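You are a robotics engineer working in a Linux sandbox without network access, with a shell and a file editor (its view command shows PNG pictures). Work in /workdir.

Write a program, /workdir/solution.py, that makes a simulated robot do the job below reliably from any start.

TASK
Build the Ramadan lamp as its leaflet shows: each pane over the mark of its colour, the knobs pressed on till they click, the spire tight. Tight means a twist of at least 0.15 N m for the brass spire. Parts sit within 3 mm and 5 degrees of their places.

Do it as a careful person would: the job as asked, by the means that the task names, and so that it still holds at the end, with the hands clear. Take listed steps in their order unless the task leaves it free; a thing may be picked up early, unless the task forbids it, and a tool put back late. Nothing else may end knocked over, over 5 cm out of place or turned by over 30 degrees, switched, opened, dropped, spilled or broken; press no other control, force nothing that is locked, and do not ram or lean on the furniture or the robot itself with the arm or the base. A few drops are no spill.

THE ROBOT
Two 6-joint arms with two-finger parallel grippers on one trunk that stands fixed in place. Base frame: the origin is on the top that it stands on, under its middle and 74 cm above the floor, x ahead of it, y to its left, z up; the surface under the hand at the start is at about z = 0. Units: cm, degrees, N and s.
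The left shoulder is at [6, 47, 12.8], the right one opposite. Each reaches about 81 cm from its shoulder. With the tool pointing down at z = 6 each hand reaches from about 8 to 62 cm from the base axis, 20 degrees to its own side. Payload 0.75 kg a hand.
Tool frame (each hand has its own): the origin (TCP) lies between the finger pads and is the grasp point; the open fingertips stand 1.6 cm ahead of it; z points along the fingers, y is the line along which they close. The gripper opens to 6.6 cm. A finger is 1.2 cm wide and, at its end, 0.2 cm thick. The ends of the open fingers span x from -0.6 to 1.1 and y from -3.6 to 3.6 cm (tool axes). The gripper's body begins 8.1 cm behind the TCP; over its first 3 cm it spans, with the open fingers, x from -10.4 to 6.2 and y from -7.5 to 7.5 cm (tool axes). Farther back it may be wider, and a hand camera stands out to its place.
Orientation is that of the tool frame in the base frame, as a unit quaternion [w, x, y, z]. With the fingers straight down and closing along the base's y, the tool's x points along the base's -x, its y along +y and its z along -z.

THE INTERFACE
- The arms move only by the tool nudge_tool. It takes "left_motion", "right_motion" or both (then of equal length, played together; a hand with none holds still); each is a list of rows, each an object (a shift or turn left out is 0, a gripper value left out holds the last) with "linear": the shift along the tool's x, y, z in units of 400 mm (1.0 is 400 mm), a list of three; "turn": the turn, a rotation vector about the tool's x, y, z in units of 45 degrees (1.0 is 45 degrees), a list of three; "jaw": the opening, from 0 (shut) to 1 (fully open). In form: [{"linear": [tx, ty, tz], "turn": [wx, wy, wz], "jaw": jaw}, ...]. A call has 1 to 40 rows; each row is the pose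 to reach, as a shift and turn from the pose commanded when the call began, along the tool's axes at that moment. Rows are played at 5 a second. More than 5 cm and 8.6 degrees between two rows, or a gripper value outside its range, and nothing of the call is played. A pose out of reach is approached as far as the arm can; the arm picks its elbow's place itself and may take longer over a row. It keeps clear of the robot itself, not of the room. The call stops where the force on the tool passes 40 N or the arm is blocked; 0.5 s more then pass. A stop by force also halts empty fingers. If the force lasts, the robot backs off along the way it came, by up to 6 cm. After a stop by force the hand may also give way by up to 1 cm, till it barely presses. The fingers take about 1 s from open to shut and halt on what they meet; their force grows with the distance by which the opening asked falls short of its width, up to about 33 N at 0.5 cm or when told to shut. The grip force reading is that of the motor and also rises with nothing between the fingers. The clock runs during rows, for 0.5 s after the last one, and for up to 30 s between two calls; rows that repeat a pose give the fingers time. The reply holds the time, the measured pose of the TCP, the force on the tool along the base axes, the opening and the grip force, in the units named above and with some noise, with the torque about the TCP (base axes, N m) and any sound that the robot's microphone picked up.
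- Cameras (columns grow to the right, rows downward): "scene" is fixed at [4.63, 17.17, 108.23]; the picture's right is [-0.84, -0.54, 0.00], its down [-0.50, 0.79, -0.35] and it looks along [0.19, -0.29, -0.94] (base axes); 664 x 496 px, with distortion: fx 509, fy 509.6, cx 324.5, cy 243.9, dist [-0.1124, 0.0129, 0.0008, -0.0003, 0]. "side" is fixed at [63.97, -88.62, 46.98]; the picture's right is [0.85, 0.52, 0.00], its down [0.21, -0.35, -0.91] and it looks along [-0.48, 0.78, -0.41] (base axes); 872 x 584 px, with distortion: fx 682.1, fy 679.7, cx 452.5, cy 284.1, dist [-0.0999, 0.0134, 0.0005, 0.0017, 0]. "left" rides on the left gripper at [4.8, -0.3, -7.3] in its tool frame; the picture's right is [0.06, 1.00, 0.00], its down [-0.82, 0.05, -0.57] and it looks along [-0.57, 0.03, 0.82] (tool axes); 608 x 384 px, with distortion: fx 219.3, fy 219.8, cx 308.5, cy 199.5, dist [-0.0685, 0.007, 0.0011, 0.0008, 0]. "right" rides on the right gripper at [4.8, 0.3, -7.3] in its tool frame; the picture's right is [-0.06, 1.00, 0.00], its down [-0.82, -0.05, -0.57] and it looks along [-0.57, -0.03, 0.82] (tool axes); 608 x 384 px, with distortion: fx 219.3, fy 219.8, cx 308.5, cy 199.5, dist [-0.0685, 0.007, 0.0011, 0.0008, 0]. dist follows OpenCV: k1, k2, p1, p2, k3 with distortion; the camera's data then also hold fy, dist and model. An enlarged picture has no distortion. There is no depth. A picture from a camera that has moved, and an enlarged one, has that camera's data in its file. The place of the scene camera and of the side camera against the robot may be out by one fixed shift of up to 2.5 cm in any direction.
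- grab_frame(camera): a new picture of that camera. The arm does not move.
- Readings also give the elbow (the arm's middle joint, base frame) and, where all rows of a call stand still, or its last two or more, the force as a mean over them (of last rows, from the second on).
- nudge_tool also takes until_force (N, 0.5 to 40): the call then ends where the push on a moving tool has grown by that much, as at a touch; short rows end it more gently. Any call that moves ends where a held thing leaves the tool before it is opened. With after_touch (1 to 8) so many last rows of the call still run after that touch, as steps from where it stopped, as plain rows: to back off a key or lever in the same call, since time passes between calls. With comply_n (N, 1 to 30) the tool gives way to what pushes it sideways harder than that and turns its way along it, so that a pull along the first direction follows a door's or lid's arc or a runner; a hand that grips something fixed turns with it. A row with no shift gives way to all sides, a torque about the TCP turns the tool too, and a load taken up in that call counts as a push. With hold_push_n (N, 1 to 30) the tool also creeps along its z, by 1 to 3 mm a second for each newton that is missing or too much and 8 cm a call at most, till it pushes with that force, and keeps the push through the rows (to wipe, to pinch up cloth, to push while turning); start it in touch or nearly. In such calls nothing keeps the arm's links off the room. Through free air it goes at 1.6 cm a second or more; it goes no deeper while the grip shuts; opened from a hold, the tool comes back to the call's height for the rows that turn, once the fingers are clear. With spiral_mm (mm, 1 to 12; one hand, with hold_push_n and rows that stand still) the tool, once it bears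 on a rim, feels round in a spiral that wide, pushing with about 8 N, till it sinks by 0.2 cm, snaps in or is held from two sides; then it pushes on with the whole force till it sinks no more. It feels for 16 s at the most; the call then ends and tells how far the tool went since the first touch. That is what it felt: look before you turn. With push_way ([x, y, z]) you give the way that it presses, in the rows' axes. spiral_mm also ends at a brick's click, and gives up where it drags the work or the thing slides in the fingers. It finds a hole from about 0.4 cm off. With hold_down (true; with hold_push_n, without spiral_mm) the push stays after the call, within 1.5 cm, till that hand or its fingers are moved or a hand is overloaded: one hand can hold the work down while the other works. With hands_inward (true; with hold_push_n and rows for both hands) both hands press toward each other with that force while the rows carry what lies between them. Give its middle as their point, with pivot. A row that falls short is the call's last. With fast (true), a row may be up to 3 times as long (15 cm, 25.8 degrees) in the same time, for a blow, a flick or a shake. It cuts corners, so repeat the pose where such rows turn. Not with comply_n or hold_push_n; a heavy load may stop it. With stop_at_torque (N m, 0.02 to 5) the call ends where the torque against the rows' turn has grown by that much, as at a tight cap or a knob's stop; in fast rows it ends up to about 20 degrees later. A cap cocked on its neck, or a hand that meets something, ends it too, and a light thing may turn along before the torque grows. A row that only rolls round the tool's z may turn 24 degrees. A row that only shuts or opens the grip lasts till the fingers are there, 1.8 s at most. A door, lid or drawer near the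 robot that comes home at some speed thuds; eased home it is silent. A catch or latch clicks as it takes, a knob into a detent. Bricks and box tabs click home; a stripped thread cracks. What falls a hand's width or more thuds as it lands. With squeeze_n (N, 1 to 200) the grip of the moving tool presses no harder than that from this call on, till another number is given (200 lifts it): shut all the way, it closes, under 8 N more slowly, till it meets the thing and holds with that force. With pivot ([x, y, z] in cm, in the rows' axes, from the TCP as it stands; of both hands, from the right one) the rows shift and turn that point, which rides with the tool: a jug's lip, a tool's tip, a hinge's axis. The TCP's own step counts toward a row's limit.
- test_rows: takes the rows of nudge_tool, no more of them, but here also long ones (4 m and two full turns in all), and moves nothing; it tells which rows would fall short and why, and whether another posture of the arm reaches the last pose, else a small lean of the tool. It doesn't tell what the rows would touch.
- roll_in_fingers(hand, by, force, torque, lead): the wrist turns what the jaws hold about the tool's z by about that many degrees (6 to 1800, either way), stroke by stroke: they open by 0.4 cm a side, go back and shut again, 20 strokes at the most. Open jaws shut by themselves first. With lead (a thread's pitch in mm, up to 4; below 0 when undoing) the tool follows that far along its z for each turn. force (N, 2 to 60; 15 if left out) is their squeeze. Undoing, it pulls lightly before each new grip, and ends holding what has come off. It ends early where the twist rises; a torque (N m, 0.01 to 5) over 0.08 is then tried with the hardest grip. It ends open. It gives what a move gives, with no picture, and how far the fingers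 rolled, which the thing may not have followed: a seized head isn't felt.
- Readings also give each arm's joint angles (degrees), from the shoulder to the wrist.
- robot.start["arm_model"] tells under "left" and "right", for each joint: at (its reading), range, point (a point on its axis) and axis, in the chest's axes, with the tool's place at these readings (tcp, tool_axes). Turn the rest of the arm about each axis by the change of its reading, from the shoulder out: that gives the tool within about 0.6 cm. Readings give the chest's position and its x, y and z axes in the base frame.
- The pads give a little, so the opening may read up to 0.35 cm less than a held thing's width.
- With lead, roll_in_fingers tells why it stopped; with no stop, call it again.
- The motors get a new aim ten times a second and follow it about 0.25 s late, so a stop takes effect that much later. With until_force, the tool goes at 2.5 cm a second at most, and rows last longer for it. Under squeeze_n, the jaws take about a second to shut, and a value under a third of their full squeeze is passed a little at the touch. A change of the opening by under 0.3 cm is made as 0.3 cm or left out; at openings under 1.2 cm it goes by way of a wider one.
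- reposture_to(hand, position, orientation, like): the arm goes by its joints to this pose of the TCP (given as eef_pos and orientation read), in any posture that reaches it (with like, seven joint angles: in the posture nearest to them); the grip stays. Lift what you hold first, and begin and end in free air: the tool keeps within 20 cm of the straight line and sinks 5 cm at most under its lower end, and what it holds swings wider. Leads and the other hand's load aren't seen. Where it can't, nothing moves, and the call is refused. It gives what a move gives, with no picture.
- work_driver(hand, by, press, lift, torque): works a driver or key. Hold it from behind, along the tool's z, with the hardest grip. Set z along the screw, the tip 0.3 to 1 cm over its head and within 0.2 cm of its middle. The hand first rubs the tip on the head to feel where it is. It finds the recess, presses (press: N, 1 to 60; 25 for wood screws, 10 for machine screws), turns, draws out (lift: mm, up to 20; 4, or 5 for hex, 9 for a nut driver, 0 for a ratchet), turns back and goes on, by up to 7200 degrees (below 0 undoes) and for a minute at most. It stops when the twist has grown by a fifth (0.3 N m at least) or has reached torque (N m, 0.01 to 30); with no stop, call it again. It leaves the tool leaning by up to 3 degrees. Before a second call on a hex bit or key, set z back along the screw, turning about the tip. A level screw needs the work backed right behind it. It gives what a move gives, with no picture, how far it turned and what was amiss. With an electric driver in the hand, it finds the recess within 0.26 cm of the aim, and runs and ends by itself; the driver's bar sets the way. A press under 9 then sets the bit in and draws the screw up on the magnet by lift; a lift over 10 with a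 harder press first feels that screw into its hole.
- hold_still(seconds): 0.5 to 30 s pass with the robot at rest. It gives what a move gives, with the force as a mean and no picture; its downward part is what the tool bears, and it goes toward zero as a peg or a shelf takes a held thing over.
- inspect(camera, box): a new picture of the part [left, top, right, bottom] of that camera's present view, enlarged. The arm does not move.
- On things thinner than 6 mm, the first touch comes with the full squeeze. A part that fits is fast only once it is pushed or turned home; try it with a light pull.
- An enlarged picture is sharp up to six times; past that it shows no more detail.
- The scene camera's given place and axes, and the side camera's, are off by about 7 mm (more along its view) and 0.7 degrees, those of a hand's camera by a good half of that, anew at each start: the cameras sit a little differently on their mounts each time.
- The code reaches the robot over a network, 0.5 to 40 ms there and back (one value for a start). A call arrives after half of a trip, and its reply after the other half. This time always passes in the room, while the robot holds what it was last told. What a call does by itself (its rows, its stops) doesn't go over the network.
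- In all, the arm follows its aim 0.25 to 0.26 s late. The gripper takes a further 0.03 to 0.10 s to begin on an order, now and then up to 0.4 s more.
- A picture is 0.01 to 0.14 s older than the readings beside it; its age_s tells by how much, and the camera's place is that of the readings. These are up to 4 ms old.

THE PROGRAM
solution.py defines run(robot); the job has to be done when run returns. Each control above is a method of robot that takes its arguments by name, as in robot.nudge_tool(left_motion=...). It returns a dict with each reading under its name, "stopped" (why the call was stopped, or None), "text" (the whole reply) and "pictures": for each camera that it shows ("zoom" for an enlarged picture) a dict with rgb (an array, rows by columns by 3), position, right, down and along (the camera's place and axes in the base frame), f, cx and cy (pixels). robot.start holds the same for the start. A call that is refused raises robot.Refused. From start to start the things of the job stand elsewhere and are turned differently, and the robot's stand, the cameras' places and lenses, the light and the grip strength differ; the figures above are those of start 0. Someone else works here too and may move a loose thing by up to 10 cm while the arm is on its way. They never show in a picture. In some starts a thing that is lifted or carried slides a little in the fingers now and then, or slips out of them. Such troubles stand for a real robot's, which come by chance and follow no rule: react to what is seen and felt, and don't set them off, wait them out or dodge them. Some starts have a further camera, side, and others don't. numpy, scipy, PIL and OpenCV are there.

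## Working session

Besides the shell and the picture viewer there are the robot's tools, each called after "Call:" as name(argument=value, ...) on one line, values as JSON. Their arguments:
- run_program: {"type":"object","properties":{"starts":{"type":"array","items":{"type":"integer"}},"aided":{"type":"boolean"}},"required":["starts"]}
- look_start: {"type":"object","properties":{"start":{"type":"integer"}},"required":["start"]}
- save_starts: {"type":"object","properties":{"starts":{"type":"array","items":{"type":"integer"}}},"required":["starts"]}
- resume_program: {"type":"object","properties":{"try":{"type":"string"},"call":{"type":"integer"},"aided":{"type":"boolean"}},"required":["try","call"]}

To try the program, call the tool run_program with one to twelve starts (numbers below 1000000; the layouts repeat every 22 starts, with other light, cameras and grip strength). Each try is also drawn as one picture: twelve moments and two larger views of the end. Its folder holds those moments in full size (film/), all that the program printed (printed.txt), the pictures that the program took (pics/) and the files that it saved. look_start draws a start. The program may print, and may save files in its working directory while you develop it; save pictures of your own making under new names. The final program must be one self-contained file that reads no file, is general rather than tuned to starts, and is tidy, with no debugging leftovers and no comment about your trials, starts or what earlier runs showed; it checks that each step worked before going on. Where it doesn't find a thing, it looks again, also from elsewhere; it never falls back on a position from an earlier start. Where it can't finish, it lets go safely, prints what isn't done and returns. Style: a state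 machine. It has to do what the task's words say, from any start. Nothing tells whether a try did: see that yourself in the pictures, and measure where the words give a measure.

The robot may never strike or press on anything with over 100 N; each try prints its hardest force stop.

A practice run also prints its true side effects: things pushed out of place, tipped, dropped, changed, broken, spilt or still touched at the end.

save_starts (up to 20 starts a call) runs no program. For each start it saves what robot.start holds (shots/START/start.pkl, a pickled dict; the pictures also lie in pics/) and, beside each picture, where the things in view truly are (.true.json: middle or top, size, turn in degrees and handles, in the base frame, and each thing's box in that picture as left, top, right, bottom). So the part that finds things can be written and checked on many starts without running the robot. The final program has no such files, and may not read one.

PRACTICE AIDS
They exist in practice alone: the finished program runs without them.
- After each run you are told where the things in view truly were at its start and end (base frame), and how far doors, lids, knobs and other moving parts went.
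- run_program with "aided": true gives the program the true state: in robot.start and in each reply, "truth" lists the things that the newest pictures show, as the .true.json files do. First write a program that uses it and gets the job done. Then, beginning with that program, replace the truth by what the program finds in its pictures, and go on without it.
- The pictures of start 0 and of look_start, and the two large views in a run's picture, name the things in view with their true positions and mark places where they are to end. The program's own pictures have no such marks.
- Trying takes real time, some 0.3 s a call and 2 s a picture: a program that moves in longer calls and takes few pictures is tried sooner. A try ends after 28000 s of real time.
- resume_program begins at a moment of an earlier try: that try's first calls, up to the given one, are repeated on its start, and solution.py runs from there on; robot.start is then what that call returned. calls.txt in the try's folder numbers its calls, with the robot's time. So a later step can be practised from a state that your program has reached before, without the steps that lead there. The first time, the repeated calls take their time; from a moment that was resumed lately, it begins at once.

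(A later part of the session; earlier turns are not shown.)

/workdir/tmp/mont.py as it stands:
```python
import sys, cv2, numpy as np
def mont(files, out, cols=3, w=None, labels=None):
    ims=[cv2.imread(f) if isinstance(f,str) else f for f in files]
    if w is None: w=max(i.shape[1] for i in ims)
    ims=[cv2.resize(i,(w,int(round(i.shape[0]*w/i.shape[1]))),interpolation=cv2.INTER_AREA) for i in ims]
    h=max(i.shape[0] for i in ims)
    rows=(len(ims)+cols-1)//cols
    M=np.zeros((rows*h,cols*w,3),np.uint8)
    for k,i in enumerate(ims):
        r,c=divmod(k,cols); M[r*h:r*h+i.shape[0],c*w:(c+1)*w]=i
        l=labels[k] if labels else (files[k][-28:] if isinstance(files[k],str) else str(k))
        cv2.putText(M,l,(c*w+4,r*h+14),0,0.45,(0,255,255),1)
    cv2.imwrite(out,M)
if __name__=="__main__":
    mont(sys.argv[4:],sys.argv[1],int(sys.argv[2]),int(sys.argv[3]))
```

```bash
cd /workdir
mkdir -p dev; cat > dev/kin.py <<'E'
import numpy as np
from scipy.spatial.transform import Rotation as Rot
def rx(a):
    c,s=np.cos(np.radians(a)),np.sin(np.radians(a)); return np.array([[1,0,0],[0,c,-s],[0,s,c]])
def ry(a):
    c,s=np.cos(np.radians(a)),np.sin(np.radians(a)); return np.array([[c,0,s],[0,1,0],[-s,0,c]])
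def rz(a):
    c,s=np.cos(np.radians(a)),np.sin(np.radians(a)); return np.array([[c,-s,0],[s,c,0],[0,0,1]])
def tf(R=np.eye(3),p=(0,0,0)):
    T=np.eye(4); T[:3,:3]=R; T[:3,3]=p; return T
inv=np.linalg.inv
def rv(R): return np.degrees(Rot.from_matrix(R[:3,:3]).as_rotvec())
def rm(v): return Rot.from_rotvec(np.radians(v)).as_matrix()
SH={"left":np.array([6,47,12.8]),"right":np.array([6,-47,12.8])}
SG={"left":np.array([-1,1,1,-1,1,-1.]),"right":np.ones(6)}
LO=np.array([-175,-104,2,-175,-105,-175.]); HI=np.array([175,70,178,175,126,175.])
def fk(h,q):
    A=rz(q[0]); R=A@ry(q[1]+q[2])@rz(q[3])@ry(q[4])@rz(q[5])
    w=SH[h]+A@(ry(q[1])@[5.955,0,30]+ry(q[1]+q[2])@[0,0,30])
    return tf(R,w+20*R[:,2])
def ik(h,T,near=None):
    w=T[:3,3]-20*T[:3,2]-SH[h]
    q1=np.degrees(np.arctan2(w[1],w[0])); r=np.hypot(w[0],w[1]); d=np.hypot(r,w[2])
    L=np.hypot(5.955,30); off=np.degrees(np.arctan2(5.955,30))
    c=(d*d-L*L-900)/(60*L)
    if abs(c)>1: return None
    e=np.arccos(c)
    q2=np.degrees(np.arctan2(r,w[2])-np.arctan2(30*np.sin(e),L+30*np.cos(e)))-off
    q3=np.degrees(e)+off
    M=(rz(q1)@ry(q2+q3)).T@T[:3,:3]
    q5=np.degrees(np.arccos(np.clip(M[2,2],-1,1))); q4=np.degrees(np.arctan2(M[1,2],M[0,2])); q6=np.degrees(np.arctan2(M[2,1],-M[2,0]))
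    wrap=lambda a:(a+180)%360-180
    S=[np.array([q1,q2,q3,q4,q5,q6]),np.array([q1,q2,q3,wrap(q4+180),-q5,wrap(q6+180)])]
    S=[s for s in S if (s>=LO).all() and (s<=HI).all()]
    if not S: return None
    ref=np.zeros(6) if near is None else near
    return min(S,key=lambda s:abs(s[3]-ref[3]))
def pose(r,h):
    q=r[h+"_orientation"]; return tf(Rot.from_quat([q[1],q[2],q[3],q[0]]).as_matrix(),r[h+"_eef_pos"])
def joints(r,h): return np.delete(np.array(r[h+"_joint angles"],float),2)*SG[h]
def down(yaw=0,tilt=0): return rz(yaw)@ry(180-tilt)
E
cat > dev/simple.py <<'E'
import numpy as np, pickle
from kin import *
class R:
    def __init__(s,robot):
        s.robot=robot; s.r=robot.start; s.cmd={h:pose(s.r,h) for h in SH}; s.log=[]; s.shots=[]
    def rows(s,h,Ts,jaw=None,**kw):
        for i in range(0,len(Ts),40):
            part=Ts[i:i+40]; rows=[]
            for T in part:
                D=inv(s.cmd[h])@T; d={"linear":list(D[:3,3]/40),"turn":list(rv(D)/45)}
                if jaw is not None: d["jaw"]=jaw
                rows.append(d)
            s.r=s.robot.nudge_tool(**{h+"_motion":rows},**kw)
            s.cmd[h]=part[-1]
            s.log.append((h,part[-1],{k:v for k,v in s.r.items() if k not in("truth",)}))
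            if s.r["stopped"]: s.cmd[h]=pose(s.r,h); break
        return s.r
    def line(s,h,T,jaw=None,step=4.,hold=1,**kw):
        A=s.cmd[h]; v=rv(A[:3,:3].T@T[:3,:3]); d=T[:3,3]-A[:3,3]
        n=int(max(np.linalg.norm(d)/step,np.linalg.norm(v)/8))+1
        return s.rows(h,[tf(A[:3,:3]@rm(v*k/n),A[:3,3]+d*k/n) for k in range(1,n+1)]+[T]*hold,jaw,**kw)
    def joint(s,h,T,jaw=None):
        q0=ik(h,s.cmd[h],joints(s.r,h)); q1=ik(h,T,q0)
        if q1 is None: print("unreachable",T[:3,3]); return None
        for n in range(1,200):
            Ts=[fk(h,q0+(q1-q0)*k/n) for k in range(n+1)]
            if all(np.linalg.norm(a[:3,3]-b[:3,3])<4.5 and np.linalg.norm(rv(inv(a)@b))<8 for a,b in zip(Ts,Ts[1:])): break
        return s.rows(h,Ts[1:]+[T],jaw)
    def shot(s,cam,box=None,tag=""):
        r=s.robot.grab_frame(camera=cam) if box is None else s.robot.inspect(camera=cam,box=[float(b) for b in box])
        p=list(r["pictures"].values())[0]
        s.shots.append(dict(tag=tag,cam=cam,box=box,pic={k:v for k,v in p.items() if k!="rgb"},r={k:v for k,v in s.r.items() if k not in("pictures","truth")},truth=r.get("truth")))
        return p
    def look(s,cam,P,rad,tag=""):
        p=s.shot(cam,None,tag+" full") if not hasattr(s,"c_"+cam) else getattr(s,"c_"+cam)
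        if cam in SH:
            if not hasattr(s,"c_"+cam): setattr(s,"m_"+cam,inv(pose(s.r,cam))@campose(p))
            C=pose(s.r,cam)@getattr(s,"m_"+cam)
        else: C=campose(p)
        setattr(s,"c_"+cam,p)
        x=inv(C)@[*P,1]; u=p["cx"]+p["f"]*x[0]/x[2]; v=p["cy"]+p["f"]*x[1]/x[2]; H,W=p["rgb"].shape[:2]
        b=min(max(p["f"]*rad/x[2],H/12),H/2); a=b*W/H
        u=np.clip(u,a,W-a); v=np.clip(v,b,H-b)
        return s.shot(cam,[u-a,v-b,u+a,v+b],tag)
    def save(s):
        pickle.dump(dict(log=s.log,shots=s.shots),open("log.pkl","wb"))
def campose(p): return tf(np.array([p["right"],p["down"],p["along"]]).T,p["position"])
E
python3 - <<'E'
import sys,pickle; sys.path.insert(0,'dev')
from kin import *
np.set_printoptions(precision=2,suppress=True)
for s in range(5):
    d=pickle.load(open(f'shots/{s}/start.pkl','rb'))
    for h in SH:
        D=inv(pose(d,h))@fk(h,joints(d,h)); p=d['pictures'][h]
        C=inv(pose(d,h))@tf(np.array([p["right"],p["down"],p["along"]]).T,p["position"])
        print(s,h,D[:3,3],rv(D),ik(h,pose(d,h))-joints(d,h),C[:3,3],rv(C),p['f'],p['rgb'].shape)
E
cat > solution.py <<'E'
import sys,os; sys.path.insert(0,"/workdir/dev")
from simple import *
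def run(robot):
    print(os.getcwd(), os.cpu_count(), os.uname()[1])
    s=R(robot)
    F=np.array([29.8,0.2,0])
    s.line("left",tf(down(-30),[25,35,28]))
    s.line("right",tf(down(30),[25,-40,28]))
    for z in (13.5,9,3):
        for dx in (-4,4): s.look("side",F+[dx*.85,dx*.52,z],3,"side frame")
    s.look("side",[38.5,-50.7,9],3,"side dome"); s.look("side",[42.9,3.2,4.3],5,"side candle")
    s.look("side",[18.8,19.7,.8],1,"side white");s.look("side",[23.2,35.8,1],1,"side blue");s.look("side",[16,11,1],1,"side spire")
    s.look("side",[17.6,4.9,.6],1);s.look("side",[32.1,-12.6,.6],1);s.look("side",[42.2,-23.7,2],5,"side collar")
    s.look("side",[36,25,6],6,"rack")
    s.save()
E
```

```text
0 left [0.02 0.   0.02] [ 0.03 -0.    0.06] [ 0.02  0.12 -0.25  0.01  0.16 -0.03] [ 4.88 -0.26 -7.33] [-28.1  -26.4   83.62] 219.3 (384, 608, 3)
0 right [0.02 0.   0.02] [ 0.06  0.14 -0.06] [ 0.   -0.07  0.04 -0.04 -0.12  0.06] [ 4.71  0.39 -7.34] [-26.78 -28.44  90.24] 219.3 (384, 608, 3)
1 left [-0.02  0.01  0.05] [-0.03  0.13 -0.12] [-0.07 -0.07  0.    0.08 -0.04  0.07] [ 4.84 -0.38 -7.31] [-28.07 -26.38  83.55] 219.3 (384, 608, 3)
1 right [0.   0.03 0.03] [ 0.02 -0.01 -0.07] [-0.05 -0.04 -0.01  0.02  0.04  0.03] [ 4.79  0.44 -7.32] [-26.84 -28.55  90.16] 219.3 (384, 608, 3)
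2 left [ 0.03 -0.02  0.02] [ 0.02 -0.    0.07] [ 0.03  0.08 -0.14  0.02  0.06 -0.04] [ 4.73 -0.19 -7.28] [-28.12 -26.51  83.49] 219.3 (384, 608, 3)
2 right [0.04 0.04 0.08] [ 0.03  0.07 -0.07] [-0.07 -0.01 -0.15 -0.03  0.09 -0.01] [ 4.73  0.21 -7.32] [-26.93 -28.62  90.17] 219.3 (384, 608, 3)
3 left [0.   0.02 0.01] [0.02 0.1  0.17] [-0.06  0.04 -0.08  0.1   0.01 -0.2 ] [ 4.86 -0.21 -7.3 ] [-27.91 -26.48  83.67] 219.3 (384, 608, 3)
3 right [-0.02 -0.    0.05] [ 0.1   0.14 -0.09] [ 0.02 -0.11  0.02 -0.01 -0.08  0.1 ] [ 4.66  0.36 -7.34] [-26.72 -28.61  90.11] 219.3 (384, 608, 3)
4 left [ 0.02 -0.01  0.02] [-0.04  0.05 -0.04] [ 0.02 -0.04  0.02  0.01 -0.04  0.07] [ 4.77 -0.23 -7.31] [-28.13 -26.31  83.63] 219.3 (384, 608, 3)
4 right [-0.01 -0.01  0.05] [ 0.03  0.08 -0.07] [ 0.04 -0.05 -0.03 -0.05  0.    0.1 ] [ 4.7   0.18 -7.33] [-26.93 -28.48  90.25] 219.3 (384, 608, 3)
```

Call:
run_program(starts=[0])

```text
start 0: the program ran to its end; ended at 5 s after 18 calls; force stops 0; side effects: none; picture: runs/004_start0/film.png
truly, at the start (base frame, cm): six-sided frame middle [29.8, 0.2, 7.3], turned -79.0 degrees; battery candle middle [42.9, 3.2, 4.3], turned 54.0 degrees; red pane middle [37.0, 36.1, 5.7], turned -6.0 degrees; green pane middle [35.6, 23.6, 5.7], turned -6.0 degrees; red pane middle [36.6, 32.0, 5.7], turned -6.0 degrees; green pane middle [35.2, 19.4, 5.7], turned -6.0 degrees; red pane middle [36.1, 27.8, 5.7], turned -6.0 degrees; green pane middle [34.7, 15.3, 5.7], turned -6.0 degrees; six-sided collar middle [42.2, -23.7, 1.7], turned -95.0 degrees; brass dome middle [38.5, -50.7, 5.9], turned 92.0 degrees; large blue bead middle [23.2, 35.8, 1.1], turned -105.0 degrees; small white bead middle [18.8, 19.7, 0.8], turned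 31.0 degrees; corner knob middle [11.9, -35.8, 0.6], turned 147.0 degrees; corner knob middle [17.6, 4.9, 0.6], turned -168.0 degrees; corner knob middle [10.7, -19.2, 0.6], turned -5.0 degrees; corner knob middle [32.1, -12.6, 0.6], turned -102.0 degrees
truly, at the end (base frame, cm): six-sided frame middle [29.8, 0.2, 7.3], turned -79.0 degrees; battery candle middle [42.9, 3.2, 4.3], turned 54.0 degrees; red pane middle [37.0, 36.1, 5.7], turned -6.0 degrees; green pane middle [35.6, 23.6, 5.7], turned -6.0 degrees; red pane middle [36.6, 32.0, 5.7], turned -6.0 degrees; green pane middle [35.2, 19.4, 5.7], turned -6.0 degrees; red pane middle [36.1, 27.8, 5.7], turned -6.0 degrees; green pane middle [34.7, 15.3, 5.7], turned -6.0 degrees; six-sided collar middle [42.2, -23.7, 1.7], turned -95.0 degrees; brass dome middle [38.5, -50.7, 5.9], turned 92.0 degrees; large blue bead middle [23.2, 35.8, 1.1], turned -105.0 degrees; small white bead middle [18.8, 19.7, 0.8], turned 31.0 degrees; corner knob middle [11.9, -35.8, 0.6], turned 147.0 degrees; corner knob middle [17.6, 4.9, 0.6], turned -168.0 degrees; corner knob middle [10.7, -19.2, 0.6], turned -5.0 degrees; corner knob middle [32.1, -12.6, 0.6], turned -102.0 degrees
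/workdir/runs/004_start0 2 vm
```

```bash
cd /workdir; ls runs/004_start0/pics | grep png | tr '\n' ' '; P=runs/004_start0/pics; python3 tmp/mont.py tmp/a.png 2 872 $P/002_zoom.png $P/003_zoom.png $P/006_zoom.png $P/007_zoom.png;  python3 tmp/mont.py tmp/b.png 3 600 $P/0{08,09,10,11,12,13,14,15,16}_zoom.png
```

```text
000_left.png 000_right.png 000_scene.png 000_side.png 003_side.png 004_zoom.png 005_zoom.png 006_zoom.png 007_zoom.png 008_zoom.png 009_zoom.png 010_zoom.png 011_zoom.png 012_zoom.png 013_zoom.png 014_zoom.png 015_zoom.png 016_zoom.png 017_zoom.png 018_zoom.png [ WARN:0@0.013] global loadsave.cpp:275 findDecoder imread_('runs/004_start0/pics/002_zoom.png'): can't open/read file: check file path/integrity
[ WARN:0@0.013] global loadsave.cpp:275 findDecoder imread_('runs/004_start0/pics/003_zoom.png'): can't open/read file: check file path/integrity
Traceback (most recent call last):
  File "/workdir/tmp/mont.py", line 15, in <module>
    mont(sys.argv[4:],sys.argv[1],int(sys.argv[2]),int(sys.argv[3]))
    ~~~~^^^^^^^^^^^^^^^^^^^^^^^^^^^^^^^^^^^^^^^^^^^^^^^^^^^^^^^^^^^^
  File "/workdir/tmp/mont.py", line 5, in mont
    ims=[cv2.resize(i,(w,int(round(i.shape[0]*w/i.shape[1]))),interpolation=cv2.INTER_AREA) for i in ims]
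                                   ^^^^^^^
AttributeError: 'NoneType' object has no attribute 'shape'
```

View /workdir/tmp/a.png

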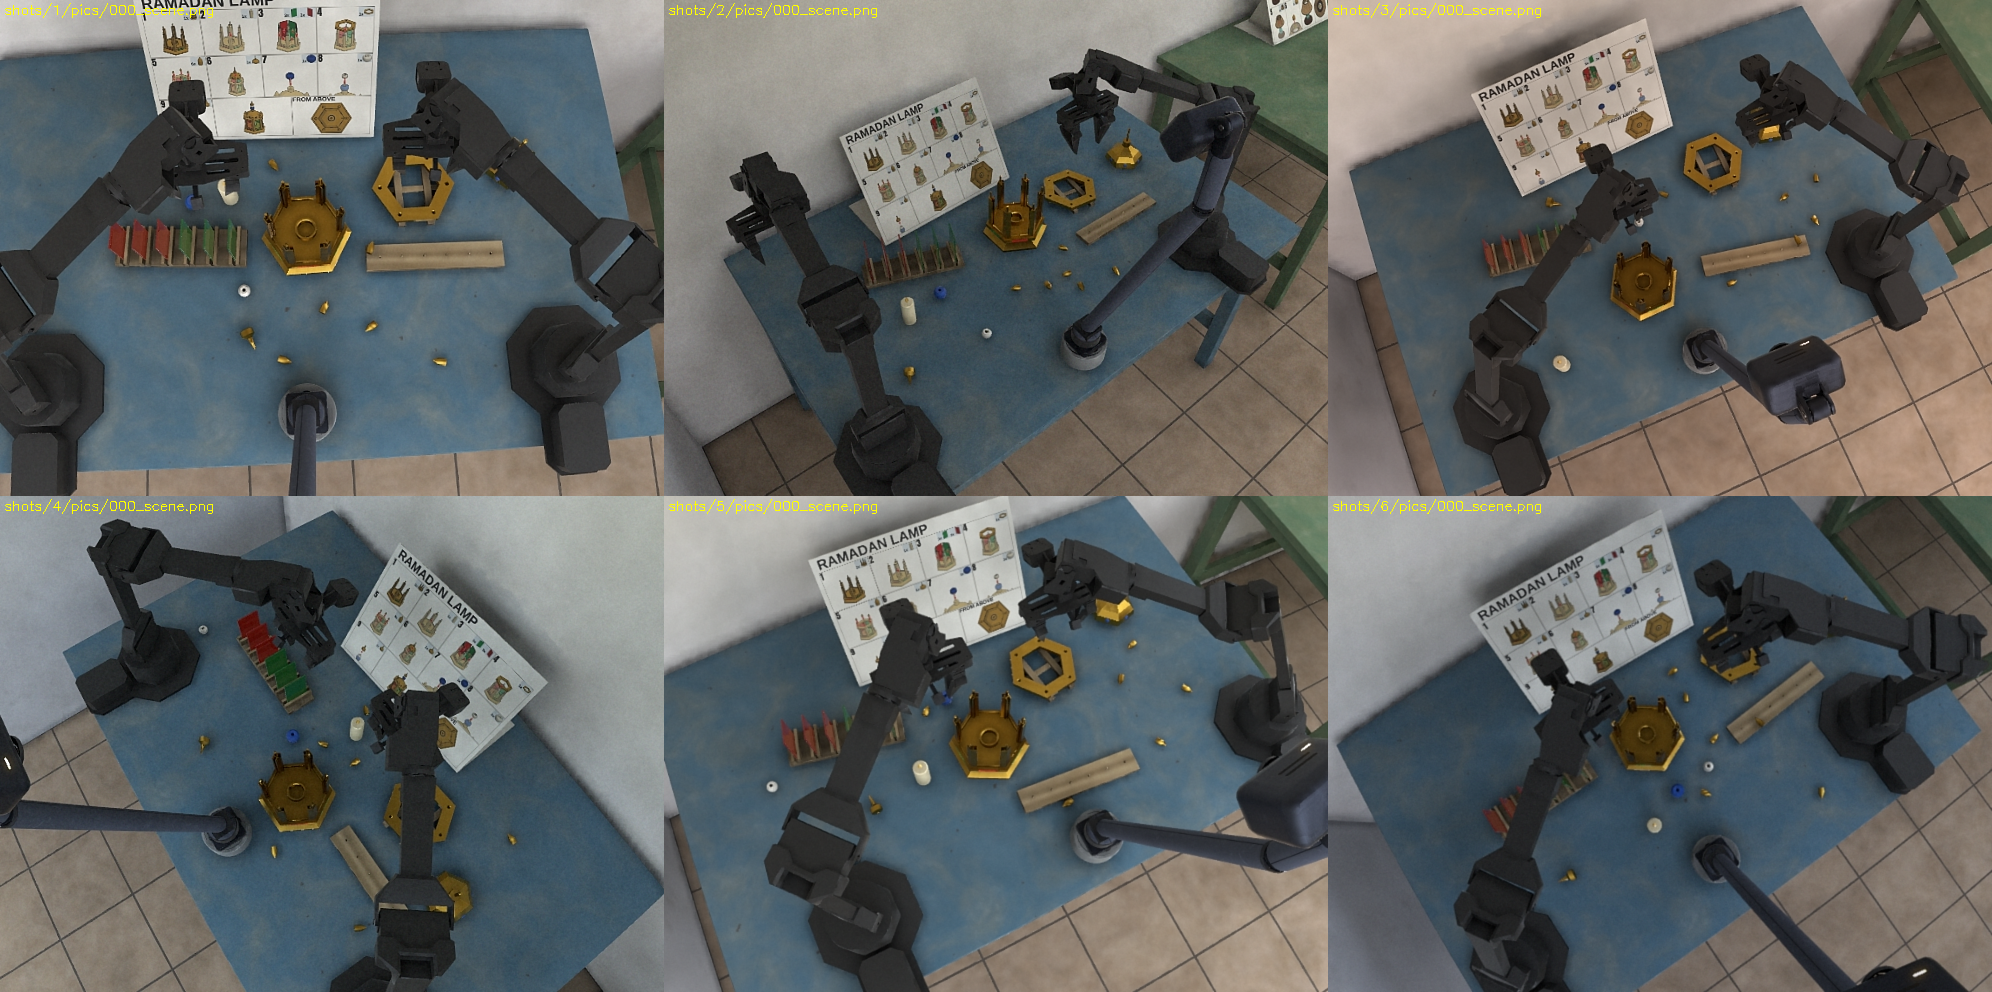

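View /workdir/tmp/b.png

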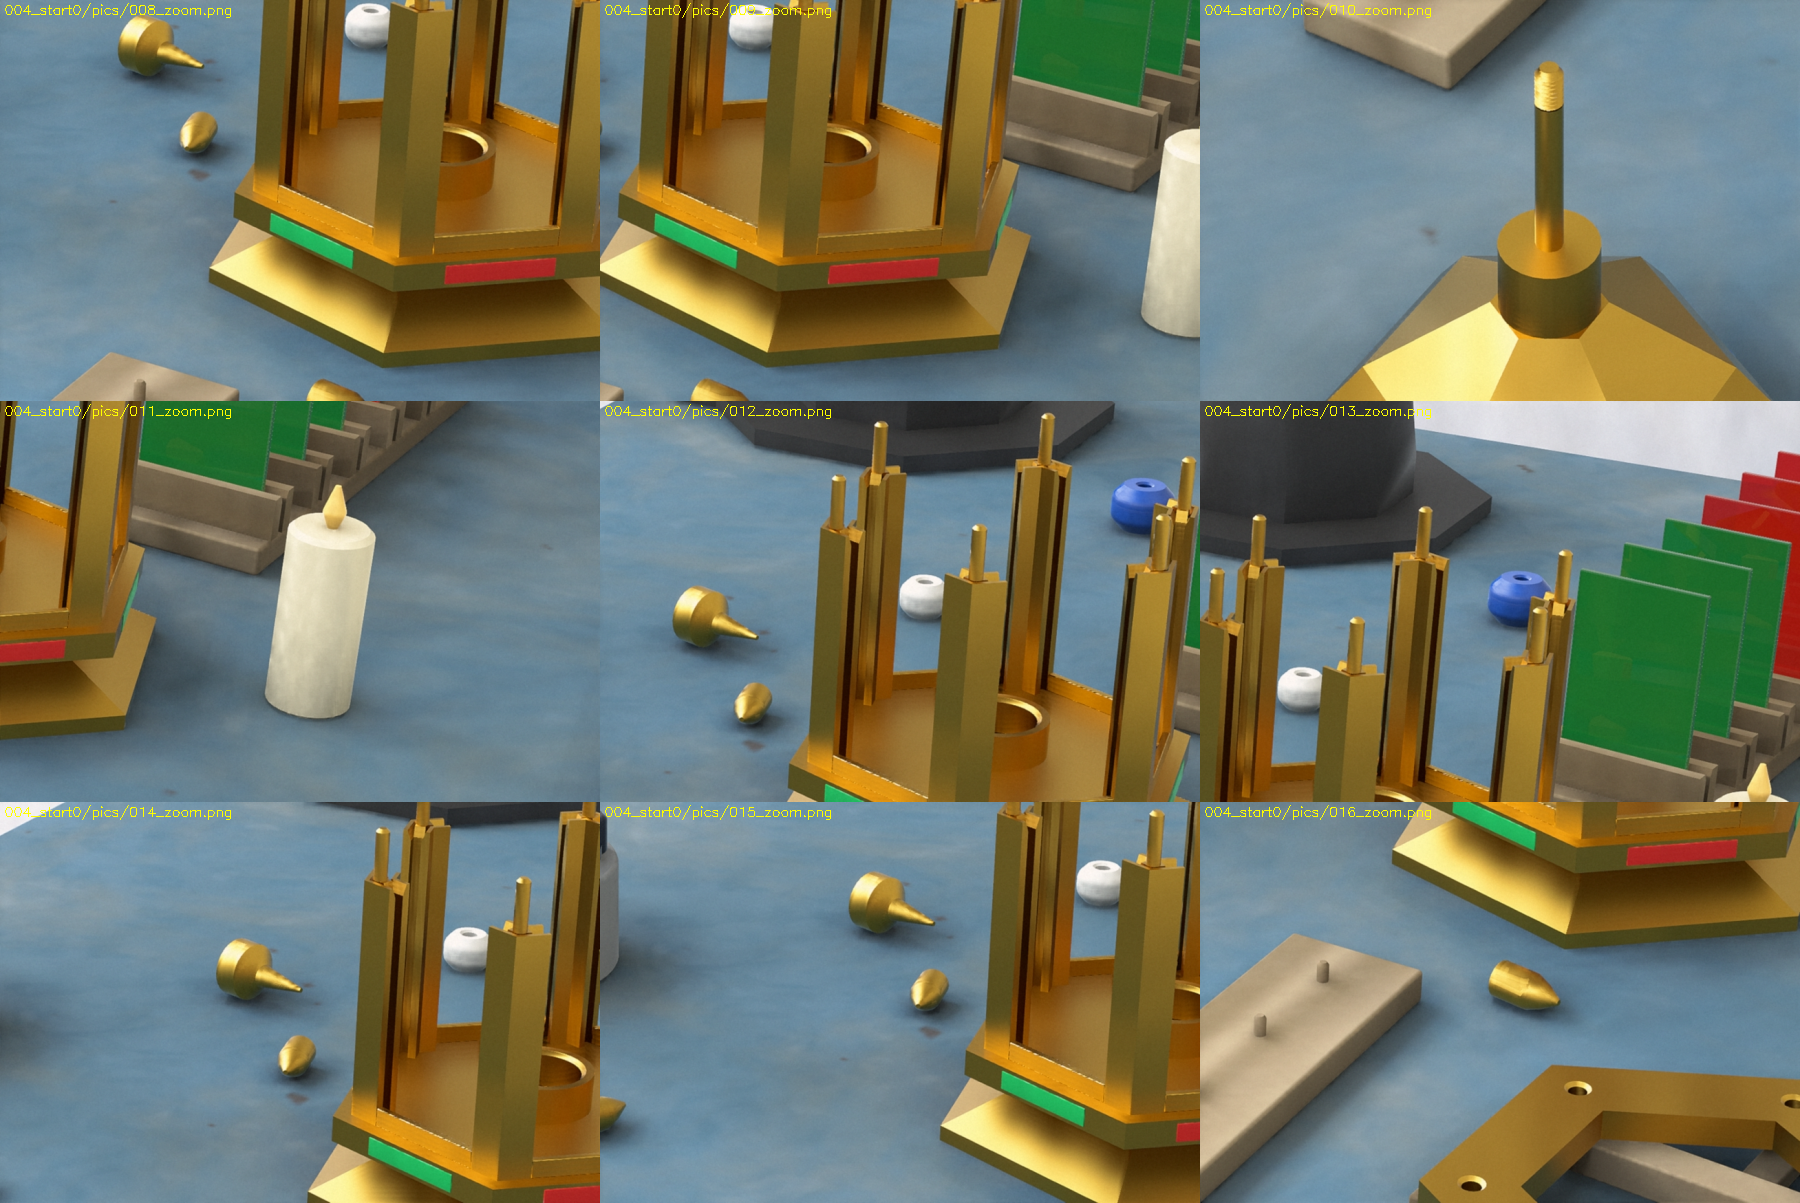

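```bash
cd /workdir; cat > solution.py <<'E'
import sys,os; sys.path.insert(0,"/workdir/dev")
from simple import *
def run(robot):
    s=R(robot)
    F=np.array([29.8,0.2,0]); pins=[F+rz(-79+60*k)@[6.2,0,13.2] for k in range(6)]
    s.line("right",tf(down(30),[25,-40,28]))
    for (p,yaw,tilt) in (([31,1,19],-60,0),([29,4,18],-20,0),([26,10,14],-60,35),([24,12,9],-60,55),([27,9,17],-70,20)):
        if p[2]<15: s.joint("left",tf(down(yaw,tilt),[p[0],p[1]+3,20]))
        s.joint("left",tf(down(yaw,tilt),p))
        s.shot("left",[0,0,608,384],"wide"); s.look("left",F+[0,0,8],10,"frame")
        for P in pins: s.look("left",P,1.8,"pin")
    s.joint("left",tf(down(-30),[25,35,28]))
    s.shot("left",[150,100,460,296],"open")
    s.line("left",s.cmd["left"],jaw=0.5,hold=5);s.shot("left",[150,100,460,296],"half")
    s.line("left",s.cmd["left"],jaw=0,hold=5);s.shot("left",[150,100,460,296],"shut");s.shot("left",[0,0,608,384],"shut")
    s.save()
E
cat > tmp/ls.py <<'E'
import sys,pickle,glob
def load(run):
    d=pickle.load(open(run+'/log.pkl','rb'))
    fs=sorted(f for f in glob.glob(run+'/pics/*.png') if not f.split('/')[-1].startswith('000'))
    for s,f in zip(d['shots'],fs): s['file']=f
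    return d
if __name__=="__main__":
    print(' '.join(s['file'].split('/')[-1][:3]+':'+s['tag'] for s in load(sys.argv[1])['shots']))
E
```

```text
(no output)
```

Call:
run_program(starts=[0], aided=true)

```text
start 0: the program ran to its end; ended at 21 s after 56 calls; force stops 0; side effects: none; picture: runs/005_start0/film.png
truly, at the start (base frame, cm): six-sided frame middle [29.8, 0.2, 7.3], turned -79.0 degrees; battery candle middle [42.9, 3.2, 4.3], turned 54.0 degrees; red pane middle [37.0, 36.1, 5.7], turned -6.0 degrees; green pane middle [35.6, 23.6, 5.7], turned -6.0 degrees; red pane middle [36.6, 32.0, 5.7], turned -6.0 degrees; green pane middle [35.2, 19.4, 5.7], turned -6.0 degrees; red pane middle [36.1, 27.8, 5.7], turned -6.0 degrees; green pane middle [34.7, 15.3, 5.7], turned -6.0 degrees; six-sided collar middle [42.2, -23.7, 1.7], turned -95.0 degrees; brass dome middle [38.5, -50.7, 5.9], turned 92.0 degrees; large blue bead middle [23.2, 35.8, 1.1], turned -105.0 degrees; small white bead middle [18.8, 19.7, 0.8], turned 31.0 degrees; corner knob middle [11.9, -35.8, 0.6], turned 147.0 degrees; corner knob middle [17.6, 4.9, 0.6], turned -168.0 degrees; corner knob middle [10.7, -19.2, 0.6], turned -5.0 degrees; corner knob middle [32.1, -12.6, 0.6], turned -102.0 degrees
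truly, at the end (base frame, cm): six-sided frame middle [29.8, 0.2, 7.3], turned -79.0 degrees; battery candle middle [42.9, 3.2, 4.3], turned 54.0 degrees; red pane middle [37.0, 36.1, 5.7], turned -6.0 degrees; green pane middle [35.6, 23.6, 5.7], turned -6.0 degrees; red pane middle [36.6, 32.0, 5.7], turned -6.0 degrees; green pane middle [35.2, 19.4, 5.7], turned -6.0 degrees; red pane middle [36.1, 27.8, 5.7], turned -6.0 degrees; green pane middle [34.7, 15.3, 5.7], turned -6.0 degrees; six-sided collar middle [42.2, -23.7, 1.7], turned -95.0 degrees; brass dome middle [38.5, -50.7, 5.9], turned 92.0 degrees; large blue bead middle [23.2, 35.8, 1.1], turned -105.0 degrees; small white bead middle [18.8, 19.7, 0.8], turned 31.0 degrees; corner knob middle [11.9, -35.8, 0.6], turned 147.0 degrees; corner knob middle [17.6, 4.9, 0.6], turned -168.0 degrees; corner knob middle [10.7, -19.2, 0.6], turned -5.0 degrees; corner knob middle [32.1, -12.6, 0.6], turned -102.0 degrees
```

```bash
cd /workdir; python3 tmp/ls.py runs/005_start0
```

```text
003:wide 004:frame full 005:frame 006:pin 007:pin 008:pin 009:pin 010:pin 011:pin 014:wide 015:frame 016:pin 017:pin 018:pin 019:pin 020:pin 021:pin 024:wide 025:frame 026:pin 027:pin 028:pin 029:pin 030:pin 031:pin 035:wide 036:frame 037:pin 038:pin 039:pin 040:pin 041:pin 042:pin 044:wide 045:frame 046:pin 047:pin 048:pin 049:pin 050:pin 051:pin 053:open 056:half 058:shut 059:shut
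```

```bash
cd /workdir; P=runs/005_start0/pics; rm tmp/?.png; python3 tmp/mont.py tmp/a.png 3 608 $P/0{03,05,24,35,36,45,53,58,59}_zoom.png;  python3 tmp/mont.py tmp/b.png 3 608 $P/0{06,07,08,09,10,11,37,39,41}_zoom.png
```

```text
(no output)
```

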